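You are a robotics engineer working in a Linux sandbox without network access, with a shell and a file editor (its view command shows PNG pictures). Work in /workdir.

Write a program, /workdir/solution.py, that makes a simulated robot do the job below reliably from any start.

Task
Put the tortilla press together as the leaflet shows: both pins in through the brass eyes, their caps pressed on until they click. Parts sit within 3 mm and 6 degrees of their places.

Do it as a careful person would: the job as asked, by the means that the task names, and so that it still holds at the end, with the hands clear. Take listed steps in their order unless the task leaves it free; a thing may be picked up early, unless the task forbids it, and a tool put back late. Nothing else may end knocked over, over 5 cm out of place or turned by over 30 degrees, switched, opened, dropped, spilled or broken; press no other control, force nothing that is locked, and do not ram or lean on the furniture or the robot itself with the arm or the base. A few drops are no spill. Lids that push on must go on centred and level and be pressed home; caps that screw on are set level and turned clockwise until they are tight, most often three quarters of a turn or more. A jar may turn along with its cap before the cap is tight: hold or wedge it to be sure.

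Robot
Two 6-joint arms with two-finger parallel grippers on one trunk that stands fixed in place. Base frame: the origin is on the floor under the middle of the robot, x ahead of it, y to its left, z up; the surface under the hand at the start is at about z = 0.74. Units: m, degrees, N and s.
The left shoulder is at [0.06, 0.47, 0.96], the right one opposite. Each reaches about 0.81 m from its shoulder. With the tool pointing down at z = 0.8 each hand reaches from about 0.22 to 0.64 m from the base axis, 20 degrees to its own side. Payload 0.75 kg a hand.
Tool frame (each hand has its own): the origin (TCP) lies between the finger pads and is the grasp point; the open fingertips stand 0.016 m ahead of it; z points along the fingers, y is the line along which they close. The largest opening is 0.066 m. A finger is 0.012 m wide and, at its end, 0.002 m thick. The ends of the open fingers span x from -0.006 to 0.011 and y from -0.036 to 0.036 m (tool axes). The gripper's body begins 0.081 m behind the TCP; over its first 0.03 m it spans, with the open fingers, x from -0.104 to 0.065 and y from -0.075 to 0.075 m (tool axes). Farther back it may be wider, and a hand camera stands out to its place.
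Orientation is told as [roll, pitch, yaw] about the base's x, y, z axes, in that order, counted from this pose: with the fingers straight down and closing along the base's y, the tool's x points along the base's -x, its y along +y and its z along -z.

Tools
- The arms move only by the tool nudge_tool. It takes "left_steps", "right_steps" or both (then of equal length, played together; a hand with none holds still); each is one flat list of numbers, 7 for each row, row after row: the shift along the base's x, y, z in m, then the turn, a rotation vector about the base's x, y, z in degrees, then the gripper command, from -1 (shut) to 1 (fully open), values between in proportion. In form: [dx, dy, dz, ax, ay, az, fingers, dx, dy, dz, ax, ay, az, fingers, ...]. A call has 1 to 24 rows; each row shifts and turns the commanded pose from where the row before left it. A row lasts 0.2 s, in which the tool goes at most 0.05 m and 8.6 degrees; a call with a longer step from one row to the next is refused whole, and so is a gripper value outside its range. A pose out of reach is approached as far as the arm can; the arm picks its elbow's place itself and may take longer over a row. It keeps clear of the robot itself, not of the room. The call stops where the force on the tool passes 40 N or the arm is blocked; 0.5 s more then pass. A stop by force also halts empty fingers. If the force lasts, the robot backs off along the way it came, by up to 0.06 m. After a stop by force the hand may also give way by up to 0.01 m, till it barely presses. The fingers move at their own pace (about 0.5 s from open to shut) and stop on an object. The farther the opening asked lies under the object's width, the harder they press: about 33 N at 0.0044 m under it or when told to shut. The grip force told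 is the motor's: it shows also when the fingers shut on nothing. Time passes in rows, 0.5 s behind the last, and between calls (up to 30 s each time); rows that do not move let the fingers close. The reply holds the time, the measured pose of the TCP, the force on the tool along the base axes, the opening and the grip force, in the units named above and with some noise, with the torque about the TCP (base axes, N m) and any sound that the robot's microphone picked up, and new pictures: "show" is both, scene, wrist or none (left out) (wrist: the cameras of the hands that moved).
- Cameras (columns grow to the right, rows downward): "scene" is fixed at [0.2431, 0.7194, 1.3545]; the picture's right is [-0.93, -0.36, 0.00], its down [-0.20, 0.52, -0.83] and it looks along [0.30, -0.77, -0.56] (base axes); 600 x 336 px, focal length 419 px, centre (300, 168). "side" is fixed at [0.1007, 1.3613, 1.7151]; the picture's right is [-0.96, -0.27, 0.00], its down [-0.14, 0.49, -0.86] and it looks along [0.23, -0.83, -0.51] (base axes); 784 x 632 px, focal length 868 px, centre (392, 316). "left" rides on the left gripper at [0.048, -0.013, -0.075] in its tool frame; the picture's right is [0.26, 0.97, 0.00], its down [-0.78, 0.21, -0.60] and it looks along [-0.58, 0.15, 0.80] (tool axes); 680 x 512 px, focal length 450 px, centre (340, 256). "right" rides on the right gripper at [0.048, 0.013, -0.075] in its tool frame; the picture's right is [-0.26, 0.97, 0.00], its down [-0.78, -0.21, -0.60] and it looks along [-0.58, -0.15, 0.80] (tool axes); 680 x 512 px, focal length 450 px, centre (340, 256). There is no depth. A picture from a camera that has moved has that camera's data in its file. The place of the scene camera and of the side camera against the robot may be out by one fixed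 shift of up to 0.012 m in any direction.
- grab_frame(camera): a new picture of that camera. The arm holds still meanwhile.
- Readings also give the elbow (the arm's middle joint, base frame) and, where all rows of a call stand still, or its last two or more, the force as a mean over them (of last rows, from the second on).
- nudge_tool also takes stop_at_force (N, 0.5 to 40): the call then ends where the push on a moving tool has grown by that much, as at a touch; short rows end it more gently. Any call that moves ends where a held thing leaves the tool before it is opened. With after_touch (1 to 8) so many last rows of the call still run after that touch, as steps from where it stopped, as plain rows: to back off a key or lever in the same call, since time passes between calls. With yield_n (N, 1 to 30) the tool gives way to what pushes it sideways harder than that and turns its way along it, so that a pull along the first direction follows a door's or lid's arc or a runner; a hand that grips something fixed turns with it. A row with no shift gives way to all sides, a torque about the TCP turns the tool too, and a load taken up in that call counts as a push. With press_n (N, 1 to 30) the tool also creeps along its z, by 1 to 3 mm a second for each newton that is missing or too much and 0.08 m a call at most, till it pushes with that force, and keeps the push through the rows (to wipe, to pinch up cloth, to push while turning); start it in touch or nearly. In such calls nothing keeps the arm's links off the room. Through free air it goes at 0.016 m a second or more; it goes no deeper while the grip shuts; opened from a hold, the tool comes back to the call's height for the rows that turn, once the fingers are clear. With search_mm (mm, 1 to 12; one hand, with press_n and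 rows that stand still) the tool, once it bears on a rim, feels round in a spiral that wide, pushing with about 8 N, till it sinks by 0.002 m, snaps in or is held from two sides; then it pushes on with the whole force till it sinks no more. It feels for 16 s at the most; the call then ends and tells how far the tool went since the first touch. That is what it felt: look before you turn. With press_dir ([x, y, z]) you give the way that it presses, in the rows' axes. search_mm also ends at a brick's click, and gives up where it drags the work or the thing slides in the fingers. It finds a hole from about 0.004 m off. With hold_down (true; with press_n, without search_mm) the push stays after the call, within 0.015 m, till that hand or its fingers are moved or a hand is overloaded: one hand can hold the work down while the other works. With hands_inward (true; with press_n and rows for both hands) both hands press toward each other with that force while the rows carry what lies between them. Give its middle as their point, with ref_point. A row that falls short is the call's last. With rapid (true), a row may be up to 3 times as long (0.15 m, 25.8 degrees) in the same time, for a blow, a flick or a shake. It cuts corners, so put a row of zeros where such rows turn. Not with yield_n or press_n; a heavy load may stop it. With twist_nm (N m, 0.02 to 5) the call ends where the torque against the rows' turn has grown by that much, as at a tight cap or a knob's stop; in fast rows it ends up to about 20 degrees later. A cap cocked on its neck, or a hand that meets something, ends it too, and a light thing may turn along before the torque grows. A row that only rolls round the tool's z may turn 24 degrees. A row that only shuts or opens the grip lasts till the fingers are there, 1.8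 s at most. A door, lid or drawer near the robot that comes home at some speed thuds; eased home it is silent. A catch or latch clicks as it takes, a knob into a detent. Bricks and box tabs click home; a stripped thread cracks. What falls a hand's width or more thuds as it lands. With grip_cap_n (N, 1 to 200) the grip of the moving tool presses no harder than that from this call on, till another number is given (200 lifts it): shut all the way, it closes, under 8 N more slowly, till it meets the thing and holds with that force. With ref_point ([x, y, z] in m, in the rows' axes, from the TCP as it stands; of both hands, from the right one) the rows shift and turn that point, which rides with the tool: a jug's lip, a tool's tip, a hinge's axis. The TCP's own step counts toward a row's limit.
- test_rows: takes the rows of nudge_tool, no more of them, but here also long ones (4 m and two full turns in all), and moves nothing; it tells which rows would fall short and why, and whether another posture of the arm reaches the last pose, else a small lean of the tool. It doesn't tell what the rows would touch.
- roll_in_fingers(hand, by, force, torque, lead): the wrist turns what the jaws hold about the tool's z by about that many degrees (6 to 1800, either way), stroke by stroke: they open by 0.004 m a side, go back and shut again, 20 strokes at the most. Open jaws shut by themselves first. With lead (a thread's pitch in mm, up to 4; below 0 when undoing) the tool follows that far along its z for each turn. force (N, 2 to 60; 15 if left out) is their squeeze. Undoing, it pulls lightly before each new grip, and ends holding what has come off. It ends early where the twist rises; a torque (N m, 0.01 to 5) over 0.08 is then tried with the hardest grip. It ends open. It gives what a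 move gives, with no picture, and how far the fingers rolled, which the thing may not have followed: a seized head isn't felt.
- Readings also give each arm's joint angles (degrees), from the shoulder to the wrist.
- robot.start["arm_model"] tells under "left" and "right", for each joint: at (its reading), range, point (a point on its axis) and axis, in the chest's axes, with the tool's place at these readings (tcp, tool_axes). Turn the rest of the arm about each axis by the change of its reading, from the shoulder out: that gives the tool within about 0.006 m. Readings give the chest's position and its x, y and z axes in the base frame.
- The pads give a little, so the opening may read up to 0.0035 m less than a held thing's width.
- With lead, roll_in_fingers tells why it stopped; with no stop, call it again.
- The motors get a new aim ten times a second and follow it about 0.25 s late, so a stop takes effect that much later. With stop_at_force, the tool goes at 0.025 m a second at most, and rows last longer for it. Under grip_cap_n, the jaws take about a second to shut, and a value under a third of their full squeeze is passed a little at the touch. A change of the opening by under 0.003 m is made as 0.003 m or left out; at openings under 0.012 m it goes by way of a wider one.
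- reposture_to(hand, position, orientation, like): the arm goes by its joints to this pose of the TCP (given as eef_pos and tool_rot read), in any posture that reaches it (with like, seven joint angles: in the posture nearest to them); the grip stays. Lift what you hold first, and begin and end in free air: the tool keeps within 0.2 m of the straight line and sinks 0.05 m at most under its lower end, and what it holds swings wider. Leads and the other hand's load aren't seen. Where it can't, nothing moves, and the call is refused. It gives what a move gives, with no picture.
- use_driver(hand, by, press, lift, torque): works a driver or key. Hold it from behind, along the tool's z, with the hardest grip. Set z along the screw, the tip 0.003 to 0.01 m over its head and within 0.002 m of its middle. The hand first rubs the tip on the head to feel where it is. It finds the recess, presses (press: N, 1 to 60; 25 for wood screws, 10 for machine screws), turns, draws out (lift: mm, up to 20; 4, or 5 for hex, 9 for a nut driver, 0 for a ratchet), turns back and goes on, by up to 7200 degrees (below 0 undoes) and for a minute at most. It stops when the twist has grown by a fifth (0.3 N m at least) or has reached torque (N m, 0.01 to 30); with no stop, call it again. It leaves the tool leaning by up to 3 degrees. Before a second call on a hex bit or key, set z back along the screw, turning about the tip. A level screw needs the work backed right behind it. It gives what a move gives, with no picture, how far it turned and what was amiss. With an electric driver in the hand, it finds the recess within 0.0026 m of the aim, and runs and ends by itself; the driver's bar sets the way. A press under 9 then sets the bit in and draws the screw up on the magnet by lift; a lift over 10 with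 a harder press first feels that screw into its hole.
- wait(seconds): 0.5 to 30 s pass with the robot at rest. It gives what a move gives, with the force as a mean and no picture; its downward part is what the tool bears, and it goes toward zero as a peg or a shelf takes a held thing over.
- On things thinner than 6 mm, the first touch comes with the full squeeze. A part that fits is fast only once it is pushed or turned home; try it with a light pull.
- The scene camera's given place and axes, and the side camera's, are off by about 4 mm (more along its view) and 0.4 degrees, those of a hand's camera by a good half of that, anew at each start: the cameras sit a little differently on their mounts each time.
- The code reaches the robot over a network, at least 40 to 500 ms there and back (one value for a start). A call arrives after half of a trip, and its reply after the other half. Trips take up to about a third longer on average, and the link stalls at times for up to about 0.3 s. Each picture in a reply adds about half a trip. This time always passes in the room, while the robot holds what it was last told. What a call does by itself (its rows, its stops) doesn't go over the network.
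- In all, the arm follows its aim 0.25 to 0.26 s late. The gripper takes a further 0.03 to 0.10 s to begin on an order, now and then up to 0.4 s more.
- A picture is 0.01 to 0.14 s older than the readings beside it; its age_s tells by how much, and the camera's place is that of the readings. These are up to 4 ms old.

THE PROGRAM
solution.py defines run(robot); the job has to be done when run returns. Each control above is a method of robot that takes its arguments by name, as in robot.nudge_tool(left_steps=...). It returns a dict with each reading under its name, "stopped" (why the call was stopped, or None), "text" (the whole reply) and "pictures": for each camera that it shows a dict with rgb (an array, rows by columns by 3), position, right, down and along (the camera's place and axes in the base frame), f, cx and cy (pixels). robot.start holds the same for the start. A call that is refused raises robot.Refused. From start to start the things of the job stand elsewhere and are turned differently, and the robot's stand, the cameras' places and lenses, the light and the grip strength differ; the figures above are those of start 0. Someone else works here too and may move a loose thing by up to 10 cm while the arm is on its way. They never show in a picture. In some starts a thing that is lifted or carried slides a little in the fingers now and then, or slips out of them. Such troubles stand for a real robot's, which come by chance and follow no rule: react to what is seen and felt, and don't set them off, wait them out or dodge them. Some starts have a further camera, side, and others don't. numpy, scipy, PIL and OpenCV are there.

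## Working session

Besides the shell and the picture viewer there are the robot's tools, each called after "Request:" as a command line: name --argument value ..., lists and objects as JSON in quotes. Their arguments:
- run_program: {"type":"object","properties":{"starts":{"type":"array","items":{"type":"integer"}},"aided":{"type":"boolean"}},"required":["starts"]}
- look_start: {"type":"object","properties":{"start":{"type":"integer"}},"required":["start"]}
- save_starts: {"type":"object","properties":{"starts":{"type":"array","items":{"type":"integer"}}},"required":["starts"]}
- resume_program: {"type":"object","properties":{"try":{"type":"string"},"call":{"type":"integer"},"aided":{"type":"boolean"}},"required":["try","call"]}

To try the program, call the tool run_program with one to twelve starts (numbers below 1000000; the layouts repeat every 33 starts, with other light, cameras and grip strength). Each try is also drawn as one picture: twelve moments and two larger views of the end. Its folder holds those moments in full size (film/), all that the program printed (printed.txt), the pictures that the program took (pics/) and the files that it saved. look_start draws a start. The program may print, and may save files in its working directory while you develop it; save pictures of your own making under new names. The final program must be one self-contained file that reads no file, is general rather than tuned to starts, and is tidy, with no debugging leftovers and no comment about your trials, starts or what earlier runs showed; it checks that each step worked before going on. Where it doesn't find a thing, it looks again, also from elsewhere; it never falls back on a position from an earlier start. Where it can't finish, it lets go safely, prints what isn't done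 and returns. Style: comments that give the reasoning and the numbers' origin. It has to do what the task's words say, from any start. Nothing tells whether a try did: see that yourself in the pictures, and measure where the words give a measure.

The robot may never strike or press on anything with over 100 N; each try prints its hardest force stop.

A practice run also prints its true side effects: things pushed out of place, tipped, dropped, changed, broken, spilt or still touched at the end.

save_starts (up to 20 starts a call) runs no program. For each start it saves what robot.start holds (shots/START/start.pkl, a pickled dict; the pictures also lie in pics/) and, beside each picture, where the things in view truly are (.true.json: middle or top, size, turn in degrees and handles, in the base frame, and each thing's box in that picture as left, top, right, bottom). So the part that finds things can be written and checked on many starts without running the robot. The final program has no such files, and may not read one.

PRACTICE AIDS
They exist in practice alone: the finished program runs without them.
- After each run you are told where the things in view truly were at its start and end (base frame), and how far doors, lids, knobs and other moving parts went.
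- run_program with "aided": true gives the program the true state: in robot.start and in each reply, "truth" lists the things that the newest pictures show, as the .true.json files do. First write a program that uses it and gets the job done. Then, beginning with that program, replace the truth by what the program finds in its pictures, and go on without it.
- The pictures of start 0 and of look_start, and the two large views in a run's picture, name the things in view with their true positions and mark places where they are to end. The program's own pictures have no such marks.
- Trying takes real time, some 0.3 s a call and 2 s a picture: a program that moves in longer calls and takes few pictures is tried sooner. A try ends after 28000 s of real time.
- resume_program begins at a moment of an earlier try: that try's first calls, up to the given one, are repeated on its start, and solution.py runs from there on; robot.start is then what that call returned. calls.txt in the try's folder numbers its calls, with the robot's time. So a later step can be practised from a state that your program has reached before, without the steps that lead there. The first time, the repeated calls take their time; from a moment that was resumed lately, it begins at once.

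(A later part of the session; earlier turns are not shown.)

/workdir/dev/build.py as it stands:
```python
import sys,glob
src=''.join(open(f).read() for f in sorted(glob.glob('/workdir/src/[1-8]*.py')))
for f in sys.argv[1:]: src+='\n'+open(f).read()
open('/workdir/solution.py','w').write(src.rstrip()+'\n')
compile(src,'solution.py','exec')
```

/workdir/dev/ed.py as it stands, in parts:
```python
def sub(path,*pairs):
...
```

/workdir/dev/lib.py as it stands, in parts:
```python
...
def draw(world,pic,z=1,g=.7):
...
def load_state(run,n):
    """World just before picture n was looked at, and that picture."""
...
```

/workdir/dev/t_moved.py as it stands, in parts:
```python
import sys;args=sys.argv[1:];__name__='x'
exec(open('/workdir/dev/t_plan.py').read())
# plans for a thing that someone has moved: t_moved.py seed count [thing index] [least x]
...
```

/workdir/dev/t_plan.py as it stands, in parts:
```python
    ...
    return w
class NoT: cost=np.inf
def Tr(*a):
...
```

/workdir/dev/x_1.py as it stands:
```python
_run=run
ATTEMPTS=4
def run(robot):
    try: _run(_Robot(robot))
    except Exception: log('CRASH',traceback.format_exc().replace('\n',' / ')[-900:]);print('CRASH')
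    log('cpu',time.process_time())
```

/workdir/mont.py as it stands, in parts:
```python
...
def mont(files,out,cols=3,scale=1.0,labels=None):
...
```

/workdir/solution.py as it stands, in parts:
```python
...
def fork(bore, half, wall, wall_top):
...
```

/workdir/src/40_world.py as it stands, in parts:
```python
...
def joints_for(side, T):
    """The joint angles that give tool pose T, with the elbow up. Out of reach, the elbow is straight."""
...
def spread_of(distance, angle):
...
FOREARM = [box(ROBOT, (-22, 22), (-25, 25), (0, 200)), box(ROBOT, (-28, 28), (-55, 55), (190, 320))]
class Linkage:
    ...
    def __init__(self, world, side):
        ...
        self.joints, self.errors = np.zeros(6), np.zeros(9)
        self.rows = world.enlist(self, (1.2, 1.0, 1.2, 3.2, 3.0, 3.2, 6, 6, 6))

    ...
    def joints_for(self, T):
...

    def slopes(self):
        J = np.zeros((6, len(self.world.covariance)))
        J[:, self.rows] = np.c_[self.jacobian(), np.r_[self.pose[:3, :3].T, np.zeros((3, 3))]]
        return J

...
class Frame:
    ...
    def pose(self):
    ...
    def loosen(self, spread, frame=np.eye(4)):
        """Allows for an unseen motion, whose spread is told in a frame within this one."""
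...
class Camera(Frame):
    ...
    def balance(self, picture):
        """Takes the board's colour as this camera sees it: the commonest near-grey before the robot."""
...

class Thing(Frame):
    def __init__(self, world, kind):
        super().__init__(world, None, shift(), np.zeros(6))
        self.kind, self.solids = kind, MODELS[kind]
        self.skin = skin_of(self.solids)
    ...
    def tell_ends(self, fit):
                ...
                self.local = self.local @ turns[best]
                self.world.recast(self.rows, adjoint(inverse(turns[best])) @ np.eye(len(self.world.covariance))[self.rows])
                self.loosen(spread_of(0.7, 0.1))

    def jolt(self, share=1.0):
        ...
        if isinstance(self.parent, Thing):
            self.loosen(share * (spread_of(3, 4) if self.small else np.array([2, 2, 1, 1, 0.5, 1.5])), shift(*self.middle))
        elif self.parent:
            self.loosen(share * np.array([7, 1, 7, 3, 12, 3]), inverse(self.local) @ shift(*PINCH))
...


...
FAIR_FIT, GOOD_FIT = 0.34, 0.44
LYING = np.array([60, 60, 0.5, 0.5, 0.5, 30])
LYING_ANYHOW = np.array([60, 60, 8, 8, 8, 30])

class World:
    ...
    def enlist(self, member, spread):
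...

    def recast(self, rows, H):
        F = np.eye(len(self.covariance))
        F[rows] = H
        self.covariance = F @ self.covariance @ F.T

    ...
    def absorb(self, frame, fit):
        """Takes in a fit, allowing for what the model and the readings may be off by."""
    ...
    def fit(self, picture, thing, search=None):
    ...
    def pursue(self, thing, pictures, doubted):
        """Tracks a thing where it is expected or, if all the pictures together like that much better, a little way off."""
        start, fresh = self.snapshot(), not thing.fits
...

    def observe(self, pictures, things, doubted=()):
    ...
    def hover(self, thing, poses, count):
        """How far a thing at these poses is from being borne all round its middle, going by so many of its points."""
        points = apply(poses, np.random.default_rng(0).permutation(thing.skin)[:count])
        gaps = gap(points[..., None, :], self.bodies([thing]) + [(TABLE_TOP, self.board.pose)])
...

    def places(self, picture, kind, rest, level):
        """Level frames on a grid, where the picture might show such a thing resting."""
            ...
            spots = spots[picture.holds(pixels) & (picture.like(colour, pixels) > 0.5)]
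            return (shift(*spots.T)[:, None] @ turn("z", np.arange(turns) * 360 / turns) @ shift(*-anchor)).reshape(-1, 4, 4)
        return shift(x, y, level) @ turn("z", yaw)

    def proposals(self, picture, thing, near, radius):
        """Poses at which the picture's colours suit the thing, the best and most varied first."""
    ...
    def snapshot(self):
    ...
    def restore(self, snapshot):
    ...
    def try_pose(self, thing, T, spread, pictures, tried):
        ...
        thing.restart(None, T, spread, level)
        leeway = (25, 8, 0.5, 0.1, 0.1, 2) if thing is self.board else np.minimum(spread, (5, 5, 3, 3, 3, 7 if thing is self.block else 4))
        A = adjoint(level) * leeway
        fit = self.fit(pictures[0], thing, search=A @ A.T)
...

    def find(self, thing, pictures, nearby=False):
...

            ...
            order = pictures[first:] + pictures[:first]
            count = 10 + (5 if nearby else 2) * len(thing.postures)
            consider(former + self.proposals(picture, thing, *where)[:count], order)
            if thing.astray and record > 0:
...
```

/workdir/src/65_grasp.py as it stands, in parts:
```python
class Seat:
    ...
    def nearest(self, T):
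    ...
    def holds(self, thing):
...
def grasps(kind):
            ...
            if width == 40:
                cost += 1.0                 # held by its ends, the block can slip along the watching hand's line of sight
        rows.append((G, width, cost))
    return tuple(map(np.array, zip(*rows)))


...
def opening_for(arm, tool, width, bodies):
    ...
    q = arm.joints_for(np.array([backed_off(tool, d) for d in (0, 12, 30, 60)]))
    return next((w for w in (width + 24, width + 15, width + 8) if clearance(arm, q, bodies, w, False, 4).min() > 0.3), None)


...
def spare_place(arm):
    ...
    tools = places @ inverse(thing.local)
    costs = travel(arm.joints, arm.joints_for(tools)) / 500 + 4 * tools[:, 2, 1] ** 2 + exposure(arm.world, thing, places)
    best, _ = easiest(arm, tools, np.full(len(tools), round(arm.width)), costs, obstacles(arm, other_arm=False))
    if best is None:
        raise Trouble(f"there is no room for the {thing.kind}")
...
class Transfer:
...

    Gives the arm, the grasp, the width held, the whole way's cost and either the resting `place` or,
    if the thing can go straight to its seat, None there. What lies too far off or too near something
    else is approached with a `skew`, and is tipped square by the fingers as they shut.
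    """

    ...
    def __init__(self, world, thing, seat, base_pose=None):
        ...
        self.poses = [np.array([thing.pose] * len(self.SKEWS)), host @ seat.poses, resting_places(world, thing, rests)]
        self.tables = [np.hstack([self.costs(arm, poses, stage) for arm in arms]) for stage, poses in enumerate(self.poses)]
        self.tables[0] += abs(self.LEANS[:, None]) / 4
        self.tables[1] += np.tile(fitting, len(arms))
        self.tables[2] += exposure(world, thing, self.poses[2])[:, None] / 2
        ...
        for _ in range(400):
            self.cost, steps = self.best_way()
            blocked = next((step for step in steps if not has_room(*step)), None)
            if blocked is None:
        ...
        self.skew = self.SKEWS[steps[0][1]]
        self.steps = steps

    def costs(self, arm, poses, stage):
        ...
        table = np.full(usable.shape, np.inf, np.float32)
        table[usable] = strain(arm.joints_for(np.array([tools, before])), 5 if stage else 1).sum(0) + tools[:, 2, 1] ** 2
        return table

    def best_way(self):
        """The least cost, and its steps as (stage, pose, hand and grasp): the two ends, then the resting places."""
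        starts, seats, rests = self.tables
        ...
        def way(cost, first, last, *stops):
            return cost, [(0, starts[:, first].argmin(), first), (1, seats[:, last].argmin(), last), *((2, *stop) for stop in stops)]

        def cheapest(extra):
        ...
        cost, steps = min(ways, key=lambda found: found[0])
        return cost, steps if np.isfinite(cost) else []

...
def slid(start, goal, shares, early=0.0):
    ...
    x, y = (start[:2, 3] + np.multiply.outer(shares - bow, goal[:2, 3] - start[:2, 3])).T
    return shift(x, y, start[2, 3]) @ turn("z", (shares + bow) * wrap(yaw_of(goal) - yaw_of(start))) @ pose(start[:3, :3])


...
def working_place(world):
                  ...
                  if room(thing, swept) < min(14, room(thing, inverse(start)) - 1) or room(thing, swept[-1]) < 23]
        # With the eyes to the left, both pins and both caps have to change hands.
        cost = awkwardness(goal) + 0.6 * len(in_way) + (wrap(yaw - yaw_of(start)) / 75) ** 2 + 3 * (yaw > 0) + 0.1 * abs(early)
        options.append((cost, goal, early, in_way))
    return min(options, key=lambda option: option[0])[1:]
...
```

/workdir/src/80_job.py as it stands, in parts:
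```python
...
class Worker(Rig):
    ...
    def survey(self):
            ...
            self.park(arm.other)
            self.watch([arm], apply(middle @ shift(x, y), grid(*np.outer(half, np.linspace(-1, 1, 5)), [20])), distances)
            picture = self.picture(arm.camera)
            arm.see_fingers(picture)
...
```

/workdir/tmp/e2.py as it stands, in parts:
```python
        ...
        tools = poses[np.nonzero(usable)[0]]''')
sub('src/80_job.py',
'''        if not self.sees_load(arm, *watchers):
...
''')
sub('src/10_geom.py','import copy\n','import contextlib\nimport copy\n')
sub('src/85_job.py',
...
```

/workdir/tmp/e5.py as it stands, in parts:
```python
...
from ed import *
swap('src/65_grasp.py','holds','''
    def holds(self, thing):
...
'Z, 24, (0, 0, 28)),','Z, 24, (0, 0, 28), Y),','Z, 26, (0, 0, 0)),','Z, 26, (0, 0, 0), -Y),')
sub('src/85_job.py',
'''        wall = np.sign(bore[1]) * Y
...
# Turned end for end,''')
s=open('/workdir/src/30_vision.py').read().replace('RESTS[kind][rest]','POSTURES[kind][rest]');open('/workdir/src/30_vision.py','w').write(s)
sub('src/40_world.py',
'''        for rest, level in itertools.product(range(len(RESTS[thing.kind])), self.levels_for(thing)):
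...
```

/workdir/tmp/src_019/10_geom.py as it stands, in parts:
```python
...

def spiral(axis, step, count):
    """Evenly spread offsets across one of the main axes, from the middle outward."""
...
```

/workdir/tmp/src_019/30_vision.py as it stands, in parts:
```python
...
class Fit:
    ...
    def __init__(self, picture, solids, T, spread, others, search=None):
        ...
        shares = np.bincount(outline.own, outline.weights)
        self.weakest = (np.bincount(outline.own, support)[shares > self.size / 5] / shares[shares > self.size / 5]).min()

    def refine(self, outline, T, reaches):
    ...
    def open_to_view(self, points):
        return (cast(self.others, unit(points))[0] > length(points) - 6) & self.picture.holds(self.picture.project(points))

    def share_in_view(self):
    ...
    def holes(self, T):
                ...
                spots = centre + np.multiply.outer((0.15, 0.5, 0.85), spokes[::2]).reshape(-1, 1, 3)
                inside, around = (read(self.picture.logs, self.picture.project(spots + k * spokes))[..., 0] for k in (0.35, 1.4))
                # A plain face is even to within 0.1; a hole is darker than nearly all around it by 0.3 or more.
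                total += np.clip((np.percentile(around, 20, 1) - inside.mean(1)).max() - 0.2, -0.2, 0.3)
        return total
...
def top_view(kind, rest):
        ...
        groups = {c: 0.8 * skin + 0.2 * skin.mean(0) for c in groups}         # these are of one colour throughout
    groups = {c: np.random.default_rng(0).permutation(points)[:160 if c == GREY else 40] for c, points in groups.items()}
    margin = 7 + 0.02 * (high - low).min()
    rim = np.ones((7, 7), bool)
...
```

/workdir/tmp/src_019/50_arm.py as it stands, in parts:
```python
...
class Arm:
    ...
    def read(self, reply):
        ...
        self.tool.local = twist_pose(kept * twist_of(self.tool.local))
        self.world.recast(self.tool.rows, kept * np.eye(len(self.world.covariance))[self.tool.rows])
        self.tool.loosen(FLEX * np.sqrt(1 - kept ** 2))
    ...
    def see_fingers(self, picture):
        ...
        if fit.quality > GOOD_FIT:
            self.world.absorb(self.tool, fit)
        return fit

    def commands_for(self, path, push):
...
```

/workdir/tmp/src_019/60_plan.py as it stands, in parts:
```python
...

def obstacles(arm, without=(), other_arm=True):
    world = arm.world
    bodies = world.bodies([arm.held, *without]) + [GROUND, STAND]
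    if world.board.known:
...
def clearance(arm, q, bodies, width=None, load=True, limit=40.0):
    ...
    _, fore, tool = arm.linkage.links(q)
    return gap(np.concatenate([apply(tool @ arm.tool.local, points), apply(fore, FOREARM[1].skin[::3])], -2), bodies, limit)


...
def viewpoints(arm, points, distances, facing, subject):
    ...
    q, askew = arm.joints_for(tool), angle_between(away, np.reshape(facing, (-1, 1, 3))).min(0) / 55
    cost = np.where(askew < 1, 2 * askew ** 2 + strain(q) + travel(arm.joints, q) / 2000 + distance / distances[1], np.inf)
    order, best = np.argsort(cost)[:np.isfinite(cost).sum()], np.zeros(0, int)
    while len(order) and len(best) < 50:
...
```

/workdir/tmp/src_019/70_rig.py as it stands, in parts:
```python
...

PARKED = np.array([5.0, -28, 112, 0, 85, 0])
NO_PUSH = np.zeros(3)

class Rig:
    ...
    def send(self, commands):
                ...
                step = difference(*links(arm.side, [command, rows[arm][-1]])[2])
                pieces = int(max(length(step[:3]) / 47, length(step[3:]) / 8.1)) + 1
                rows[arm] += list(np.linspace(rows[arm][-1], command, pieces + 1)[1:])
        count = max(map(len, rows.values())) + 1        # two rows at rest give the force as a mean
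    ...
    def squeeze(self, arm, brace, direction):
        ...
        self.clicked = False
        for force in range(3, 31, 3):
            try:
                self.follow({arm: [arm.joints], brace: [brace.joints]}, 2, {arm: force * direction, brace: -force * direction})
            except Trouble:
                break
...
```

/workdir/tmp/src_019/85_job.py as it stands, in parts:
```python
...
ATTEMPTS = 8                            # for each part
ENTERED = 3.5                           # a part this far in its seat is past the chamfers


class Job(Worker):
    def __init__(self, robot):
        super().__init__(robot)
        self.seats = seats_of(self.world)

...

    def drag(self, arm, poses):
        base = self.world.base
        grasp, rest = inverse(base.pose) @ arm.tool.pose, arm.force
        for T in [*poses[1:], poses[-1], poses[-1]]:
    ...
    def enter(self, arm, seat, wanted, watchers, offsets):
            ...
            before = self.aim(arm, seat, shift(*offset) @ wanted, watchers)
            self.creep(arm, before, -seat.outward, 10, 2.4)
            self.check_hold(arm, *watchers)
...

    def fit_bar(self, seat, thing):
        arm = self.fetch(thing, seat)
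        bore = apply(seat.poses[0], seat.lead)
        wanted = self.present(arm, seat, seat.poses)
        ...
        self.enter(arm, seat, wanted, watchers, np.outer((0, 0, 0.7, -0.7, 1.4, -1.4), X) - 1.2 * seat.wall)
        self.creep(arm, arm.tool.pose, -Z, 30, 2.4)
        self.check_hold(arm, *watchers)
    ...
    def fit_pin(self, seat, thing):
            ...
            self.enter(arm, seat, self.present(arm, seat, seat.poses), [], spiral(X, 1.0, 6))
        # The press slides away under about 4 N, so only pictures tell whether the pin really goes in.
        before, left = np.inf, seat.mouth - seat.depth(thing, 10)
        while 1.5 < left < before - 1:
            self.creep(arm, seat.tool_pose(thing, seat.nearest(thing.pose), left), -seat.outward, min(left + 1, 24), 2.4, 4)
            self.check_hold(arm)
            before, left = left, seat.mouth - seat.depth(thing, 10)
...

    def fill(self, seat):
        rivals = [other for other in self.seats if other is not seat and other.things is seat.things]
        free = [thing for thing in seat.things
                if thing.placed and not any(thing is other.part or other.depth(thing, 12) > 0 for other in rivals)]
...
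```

```bash
cd /workdir && cat > tmp/e.py <<'E'
exec(open('/workdir/dev/ed.py').read())
sub('src/30_vision.py',
'''        self.weakest = (np.bincount(outline.own, support)[shares > self.size / 5] / shares[shares > self.size / 5]).min()
''','''        major = shares > self.size / 5
        self.weakest = (np.bincount(outline.own, support)[major] / shares[major]).min()
''',
'''        return (cast(self.others, unit(points))[0] > length(points) - 6) & self.picture.holds(self.picture.project(points))
''','''        unhidden = cast(self.others, unit(points))[0] > length(points) - 6
        return unhidden & self.picture.holds(self.picture.project(points))
''',
'''                inside, around = (read(self.picture.logs, self.picture.project(spots + k * spokes))[..., 0] for k in (0.35, 1.4))
''','''                inside, around = (read(self.picture.logs, self.picture.project(spots + k * spokes))[..., 0]
                                  for k in (0.35, 1.4))
''',
'''    groups = {c: np.random.default_rng(0).permutation(points)[:160 if c == GREY else 40] for c, points in groups.items()}
''','''    groups = {c: sample(points, 160 if c == GREY else 40) for c, points in groups.items()}
''')
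sub('src/10_geom.py',
'''def spiral(''','''def sample(points, count):
    return np.random.default_rng(0).permutation(points)[:count]


def spiral(''')
sub('src/40_world.py',
'np.random.default_rng(0).permutation(thing.skin)[:count]','sample(thing.skin, count)',
'''                self.world.recast(self.rows, adjoint(inverse(turns[best])) @ np.eye(len(self.world.covariance))[self.rows])
''','''                self.world.recast(self.rows, adjoint(inverse(turns[best])) @ self.own_slopes())
''',
'''    def slopes(self):
        """How the pose's twist depends on the filter's errors."""
        J = np.eye(len(self.world.covariance))[self.rows]
''','''    def own_slopes(self):
        return np.eye(len(self.world.covariance))[self.rows]

    def slopes(self):
        """How the pose's twist depends on the filter's errors."""
        J = self.own_slopes()
''',
'''            self.loosen(share * (spread_of(3, 4) if self.small else np.array([2, 2, 1, 1, 0.5, 1.5])), shift(*self.middle))
''','''            play = spread_of(3, 4) if self.small else np.array([2, 2, 1, 1, 0.5, 1.5])
            self.loosen(share * play, shift(*self.middle))
''',
'''"""Tracks a thing where it is expected or, if all the pictures together like that much better, a little way off."""''',
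'''"""Tracks a thing where it is expected or, if the pictures like that much better, a little way off."""''',
'''            return (shift(*spots.T)[:, None] @ turn("z", np.arange(turns) * 360 / turns) @ shift(*-anchor)).reshape(-1, 4, 4)
''','''            frames = shift(*spots.T)[:, None] @ turn("z", np.arange(turns) * 360 / turns) @ shift(*-anchor)
            return frames.reshape(-1, 4, 4)
''',
'''        leeway = (25, 8, 0.5, 0.1, 0.1, 2) if thing is self.board else np.minimum(spread, (5, 5, 3, 3, 3, 7 if thing is self.block else 4))
''','''        # The first search has to bridge the steps of the grid that the pose came from.
        leeway = np.minimum(spread, (5, 5, 3, 3, 3, 7 if thing is self.block else 4))
        if thing is self.board:
            leeway = (25, 8, 0.5, 0.1, 0.1, 2)
''',
'''LYING = np.array([60, 60, 0.5, 0.5, 0.5, 30])
''','''# The spreads, in level axes, of a newly found thing's pose.
LYING = np.array([60, 60, 0.5, 0.5, 0.5, 30])
''',
'''        self.rows = world.enlist(self, (1.2,''','''        # Together these spreads make the 2 to 6 degrees by which the tool's reading is said to be off.
        self.rows = world.enlist(self, (1.2,''',
'''    def recast(self, rows, H):
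''','''    def recast(self, rows, H):
        """Replaces some of the errors by the combinations H of all of them."""
''',
'''class Thing(Frame):
''','''class Thing(Frame):
    """A part of the kit. Its parent is the tool that holds it or the part that it sits in, if any."""

''')
sub('src/50_arm.py',
'kept * np.eye(len(self.world.covariance))[self.tool.rows]','kept * self.tool.own_slopes()',
'''            self.world.absorb(self.tool, fit)
        return fit
''','''            self.world.absorb(self.tool, fit)
''')
sub('src/60_plan.py',
'''    return gap(np.concatenate([apply(tool @ arm.tool.local, points), apply(fore, FOREARM[1].skin[::3])], -2), bodies, limit)
''','''    points = np.concatenate([apply(tool @ arm.tool.local, points), apply(fore, FOREARM[1].skin[::3])], -2)
    return gap(points, bodies, limit)
''',
'''    cost = np.where(askew < 1, 2 * askew ** 2 + strain(q) + travel(arm.joints, q) / 2000 + distance / distances[1], np.inf)
''','''    cost = 2 * askew ** 2 + strain(q) + travel(arm.joints, q) / 2000 + distance / distances[1]
    cost[askew >= 1] = np.inf
''',
'''def obstacles(arm, without=(), other_arm=True):
''','''def obstacles(arm, without=(), other_arm=True):
    """What an arm has to keep off. For a tall thing that is not yet found, that is wherever it could be."""
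''')
sub('src/65_grasp.py',
'''                cost += 1.0                 # held by its ends, the block can slip along the watching hand's line of sight
''','''                cost += 1.0                 # held by its ends, the block can slip along the watcher's line of sight
''',
'''    return next((w for w in (width + 24, width + 15, width + 8) if clearance(arm, q, bodies, w, False, 4).min() > 0.3), None)
''','''    openings = width + 24, width + 15, width + 8
    return next((w for w in openings if clearance(arm, q, bodies, w, False, 4).min() > 0.3), None)
''',
'''    costs = travel(arm.joints, arm.joints_for(tools)) / 500 + 4 * tools[:, 2, 1] ** 2 + exposure(arm.world, thing, places)
''','''    costs = travel(arm.joints, arm.joints_for(tools)) / 500 + 4 * tools[:, 2, 1] ** 2
    costs += exposure(arm.world, thing, places)
''',
'''        self.tables = [np.hstack([self.costs(arm, poses, stage) for arm in arms]) for stage, poses in enumerate(self.poses)]
''','''        self.tables = [np.hstack([self.costs(arm, poses, stage) for arm in arms])
                       for stage, poses in enumerate(self.poses)]
''',
'''        table[usable] = strain(arm.joints_for(np.array([tools, before])), 5 if stage else 1).sum(0) + tools[:, 2, 1] ** 2
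''','''        q = arm.joints_for(np.array([tools, before]))
        table[usable] = strain(q, 5 if stage else 1).sum(0) + tools[:, 2, 1] ** 2
''',
'''            return cost, [(0, starts[:, first].argmin(), first), (1, seats[:, last].argmin(), last), *((2, *stop) for stop in stops)]
''','''            ends = [(0, starts[:, first].argmin(), first), (1, seats[:, last].argmin(), last)]
            return cost, ends + [(2, *stop) for stop in stops]
''',
'''    return shift(x, y, start[2, 3]) @ turn("z", (shares + bow) * wrap(yaw_of(goal) - yaw_of(start))) @ pose(start[:3, :3])
''','''    angles = (shares + bow) * wrap(yaw_of(goal) - yaw_of(start))
    return shift(x, y, start[2, 3]) @ turn("z", angles) @ pose(start[:3, :3])
''',
'''        # With the eyes to the left, both pins and both caps have to change hands.
        cost = awkwardness(goal) + 0.6 * len(in_way) + (wrap(yaw - yaw_of(start)) / 75) ** 2 + 3 * (yaw > 0) + 0.1 * abs(early)
''','''        cost = awkwardness(goal) + 0.6 * len(in_way) + (wrap(yaw - yaw_of(start)) / 75) ** 2 + 0.1 * abs(early)
        cost += 3 * (yaw > 0)               # with the eyes to the left, both pins and both caps have to change hands
''',
'''    Gives the arm, the grasp, the width held, the whole way's cost and either the resting `place` or,
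    if the thing can go straight to its seat, None there. What lies too far off or too near something
    else is approached with a `skew`, and is tipped square by the fingers as they shut.
''','''    Gives the arm, the grasp, the width held and either the resting `place` or, if the thing can go
    straight to its seat, None there. What lies too far off or too near something else is approached
    with a `skew`, and is tipped square by the fingers as they shut. With a `base_pose`, the thing is
    only put out of the way of the base, which is going to be slid there.
''',
'            self.cost, steps = self.best_way()\n','            steps = self.best_way()\n',
'        self.steps = steps\n','',
'''"""The least cost, and its steps as (stage, pose, hand and grasp): the two ends, then the resting places."""''',
'''"""The cheapest way's steps as (stage, pose, hand and grasp): the two ends, then the resting places."""''',
'        return cost, steps if np.isfinite(cost) else []','        return steps if np.isfinite(cost) else []')
sub('src/70_rig.py',
'''        for force in range(3, 31, 3):
            try:
                self.follow({arm: [arm.joints], brace: [brace.joints]}, 2, {arm: force * direction, brace: -force * direction})
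''','''        for force in range(3, 31, 3):       # a push fit takes 6 to 24 N
            pushes = {arm: force * direction, brace: -force * direction}
            try:
                self.follow({arm: [arm.joints], brace: [brace.joints]}, 2, pushes)
''',
'''PARKED = np.array([5.0, -28, 112, 0, 85, 0])
''','''PARKED = np.array([5.0, -28, 112, 0, 85, 0])        # high up on the arm's own side, clear of the work
''',
'''                pieces = int(max(length(step[:3]) / 47, length(step[3:]) / 8.1)) + 1
''','''                pieces = int(max(length(step[:3]) / 47, length(step[3:]) / 8.1)) + 1    # a row: 50 mm, 8.6 degrees
''')
sub('src/80_job.py',
'''            self.watch([arm], apply(middle @ shift(x, y), grid(*np.outer(half, np.linspace(-1, 1, 5)), [20])), distances)
''','''            patch = grid(*np.outer(half, np.linspace(-1, 1, 5)), [20])
            self.watch([arm], apply(middle @ shift(x, y), patch), distances)
''')
sub('src/85_job.py',
'''            self.creep(arm, seat.tool_pose(thing, seat.nearest(thing.pose), left), -seat.outward, min(left + 1, 24), 2.4, 4)
''','''            start = seat.tool_pose(thing, seat.nearest(thing.pose), left)
            self.creep(arm, start, -seat.outward, min(left + 1, 24), GENTLE, 4)
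''',
'''ENTERED = 3.5 ''','''GENTLE = 2.4                            # N: a part slides in with about 1, the whole press slides away with 4
ENTERED = 3.5 ''',
'self.creep(arm, before, -seat.outward, 10, 2.4)','self.creep(arm, before, -seat.outward, 10, GENTLE)',
'self.creep(arm, arm.tool.pose, -Z, 30, 2.4)','self.creep(arm, arm.tool.pose, -Z, 30, GENTLE)',
'''        # The press slides away under about 4 N, so only pictures tell whether the pin really goes in.
''','''        # The press may slide away before the hand, so only pictures tell whether the pin really goes in.
''',
'''class Job(Worker):
''','''class Job(Worker):
    """Fits the parts. After any trouble it frees the hands, looks round afresh and carries on."""

''',
'''    def drag(self, arm, poses):
''','''    def drag(self, arm, poses):
        """Leads the gripped base through the poses, leaning the soft arm against the drag that it feels."""
''',
'''    def fit_bar(self, seat, thing):
''','''    def fit_bar(self, seat, thing):
        """Lowers the plate's tongue or the lever's end into its fork."""
''',
'''    def fill(self, seat):
''','''    def fill(self, seat):
        """Fits the nearest free part of the right kind."""
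''')
E
python3 tmp/e.py && python3 dev/build.py && awk 'length>120 {print FILENAME":"FNR":"$0}' src/*.py; grep -n "cost\|steps\|see_fingers" dev/trace.py; python3 - <<'E'
import ast,collections,re
s=open('/workdir/solution.py').read();t=ast.parse(s)
uses=collections.Counter([n.id for n in ast.walk(t) if isinstance(n,ast.Name) and isinstance(n.ctx,ast.Load)]+[n.attr for n in ast.walk(t) if isinstance(n,ast.Attribute) and isinstance(n.ctx,ast.Load)])
print('defs',[n.name for n in ast.walk(t) if isinstance(n,(ast.FunctionDef,ast.ClassDef)) and not uses[n.name]])
print('attrs',{n.attr for n in ast.walk(t) if isinstance(n,ast.Attribute) and isinstance(n.ctx,ast.Store) and not uses[n.attr]})
print('names',{n.id for n in ast.walk(t) if isinstance(n,ast.Name) and isinstance(n.ctx,ast.Store) and not uses[n.id]})
for f in ast.walk(t):
    if isinstance(f,ast.FunctionDef):
        L={n.id for n in ast.walk(f) if isinstance(n,ast.Name) and isinstance(n.ctx,ast.Load)}
        u=({n.id for n in ast.walk(f) if isinstance(n,ast.Name) and isinstance(n.ctx,ast.Store)}|{a.arg for a in f.args.args})-L-{'_','self'}
        if u: print(f.name,u)
print(len(re.findall(r'\n\n\n\n',s)),len(s.split('\n')))
E
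```

```text
73:_wrap(Transfer,'__init__',lambda t,*a,**k:log(' plan %.1f'%t.cost,t.arm.name,'z',(t.thing.pose@t.grasp)[:3,2],'x',(t.thing.pose@t.grasp)[:3,0],'place',None if t.place is None else (apply(t.place,t.thing.middle),int(yaw_of(t.place)))),True)
defs ['run']
attrs set()
names {'_'}
0 2345
```

```bash
cd /workdir && sed -i "s/log(' plan %.1f'%t.cost,/log(' plan',t.width,/" dev/trace.py && sed -i '/^ATTEMPTS=4/d' dev/x_1.py && cat > tmp/e.py <<'E'
exec(open('/workdir/dev/ed.py').read())
sub('dev/t_plan.py','class NoT','''def _bw(t,f=Transfer.best_way):
    t.steps=f(t);t.cost=sum(t.tables[s[0]][s[1:]] for s in t.steps)+max(len(t.steps)-2,0);return t.steps
Transfer.best_way=_bw
class NoT''')
E
python3 tmp/e.py; OMP_NUM_THREADS=1 python3 dev/t_plan.py 6 && OMP_NUM_THREADS=1 timeout 400 python3 dev/t_fallen.py 020_70:lever; python3 dev/build.py dev/trace.py dev/x_1.py
```

```text
6 [420.  20.] 90 7s a2.3>0.3 [420.  20.] 90 e0|mv lev 3.1|lL12|pla 0.0l|pin 2.0rl|cap 2.0lr|blo 3.0rr|lev 0.1r|pin 2.0rl|cap 2.1lr
020_start70 lever 466s:99mm/-172° q77,0 19s | 468r:53mm/-13° q57 5s | 470r:- 3s | 473l:130mm/-0° q53 5s | 475l:118mm/179° q49 3s | 477l:127mm/-1° q72 4s | 479r:111mm/-9° q60 7s
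```

```bash
cd /workdir && cat > tmp/e.py <<'E'
exec(open('/workdir/dev/lib.py').read())
run='020_start70';ims=[]
for n in (468,473,479,494,496,515):
    w,p=load_state(run,n);t=w.lever;t.known,t.fallen=False,True;t.lost_at,t.range=np.array([436,17,0.]),180
    p.camera.balance(p);w.observe([p],w.things[:5]);off=apply(w.base.pose,w.base.middle)-(422,21,806);c=np.array([437,4,847])+off;s0=w.snapshot();res=[]
    for lean in(10,14,18):
      for roll in(-49,49):
        w.restore(s0);T=shift(*c)@turn('z',-87)@turn('x',-lean)@turn('y',roll)@shift(*-t.middle);sc=w.try_pose(t,T,LYING_ANYHOW,[p],[]);res.append((sc,w.snapshot()))
    sc,sn=max(res,key=lambda r:r[0]);w.restore(sn);T=t.pose;f=w.fit(p,t);t.known=True;ims.append(draw(w,p))
    print(n,'score %.1f q%.2f size %d share %.2f hover %.0f'%(sc,f.quality,f.size,f.share_in_view(),w.hover(t,T,999)),apply(T,t.middle)-c,T[2,:3],end=' ')
    w.restore(s0);P=w.proposals(p,t,t.lost_at,180);ends=apply(T,[[0,0,0],[0,237,0]])
    d=[min(length(apply(Q,[[0,0,0],[0,237,0]])-e).max() for e in(ends,ends[::-1])) for Q in P];print(len(P),[(int(i),int(d[i])) for i in np.argsort(d)[:3]])
mont(ims,'tmp/m1.png',3,.7,['']*6)
E
OMP_NUM_THREADS=1 python3 tmp/e.py
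```

```text
468 score 4.2 q0.81 size 116 share 0.78 hover 8 [-0.34 -2.31  9.69] [-0.62 -0.17  0.77] 264 [(40, 34), (193, 34), (50, 35)]
473 score 0.0 q0.07 size 36 share 0.22 hover -4 [0. 0. 0.] [ 0.74 -0.17  0.65] 266 [(58, 27), (237, 28), (122, 41)]
479 score 7.0 q0.93 size 179 share 0.67 hover 3 [ 3.1  -1.2  -0.54] [ 0.76 -0.18  0.63] 264 [(58, 25), (209, 27), (145, 32)]
494 score 4.4 q0.76 size 154 share 0.87 hover -1 [-0.82  5.29 -4.63] [ 0.8  -0.17  0.58] 272 [(152, 21), (76, 36), (234, 36)]
496 score 3.3 q0.72 size 113 share 1.00 hover 2 [-1.    0.05  0.32] [ 0.77 -0.16  0.62] 272 [(30, 26), (17, 26), (147, 29)]
515 score 3.9 q0.78 size 137 share 0.75 hover -2 [-0.69  6.27 -3.64] [ 0.79 -0.16  0.59] 267 [(224, 40), (104, 44), (18, 48)]
```

View /workdir/tmp/m1.png

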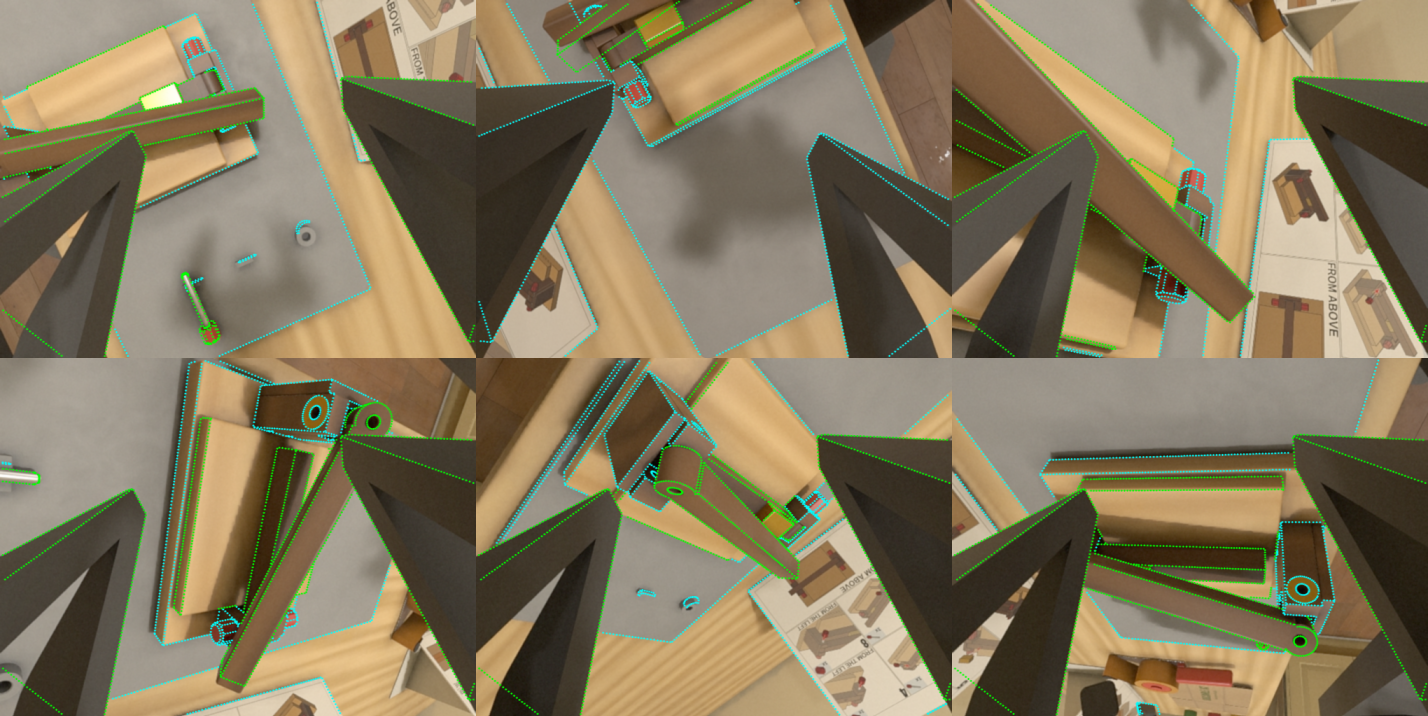

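```bash
cd /workdir && cat > tmp/e.py <<'E'
exec(open('/workdir/dev/ed.py').read())
sub('src/40_world.py','''            count = 10 + (5 if nearby else 2) * len(thing.postures)
''','''            # Colour tells little of a lever that lies on the walnut of the press, so more of its poses get a try.
            count = 10 + (15 if thing is self.lever and thing.fallen else 5 if nearby else 2) * len(thing.postures)
''')
E
python3 tmp/e.py; (OMP_NUM_THREADS=1 timeout 560 python3 dev/t_fallen.py 020_70:lever 019_74:lever > tmp/o1.txt 2>&1 & OMP_NUM_THREADS=1 timeout 560 python3 dev/t_fallen.py 019_76:lever 020_69:lever 019_70:lever > tmp/o2.txt 2>&1; wait); cat tmp/o1.txt tmp/o2.txt
```

```text
020_start70 lever 466s:14mm/-10° q85,0 29s | 468r:6mm/-11° q82 10s | 470r:- 8s | 473l:130mm/-0° q53 12s | 475l:125mm/179° q49 6s | 477l:127mm/-1° q72 10s | 479r:26mm/-11° q81 16s
019_start74 lever 611s:29mm/66° q89,0 20s | 614r:13mm/180° q83 17s | 616r:101mm/7° q62 9s | 620l:7mm/-0° q87 17s | 622l:130mm/8° q64 7s | 624r:6mm/-1° q89 19s | 626r:114mm/178° q84 13s
019_start76 lever 499s:3mm/-0° q89,80 39s | 501r:64mm/-156° q79 10s | 503r:- 9s | 506l:45mm/2° q85 19s | 508l:139mm/-180° q66 10s | 510l:35mm/180° q76 15s | 512r:3mm/0° q86 18s
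020_start69 lever 414s:5mm/67° q82,83 29s | 416r:5mm/67° q82 15s | 418r:21mm/66° q78 10s | 421l:12mm/66° q88 14s | 423l:136mm/96° q68 8s | 425l:9mm/67° q61 16s | 427r:12mm/67° q79 15s
019_start70 lever 546s:5mm/-1° q90,0 24s | 549r:7mm/-0° q87 17s | 551r:154mm/-75° q45 13s | 555l:6mm/-1° q90 13s | 557l:- 6s | 559r:127mm/-1° q75 6s | 561r:- 2s
```

```bash
cd /workdir && python3 dev/build.py dev/trace.py dev/x_1.py && rm -rf tmp/src_021 && cp -r src tmp/src_021
```

```text
(no output)
```

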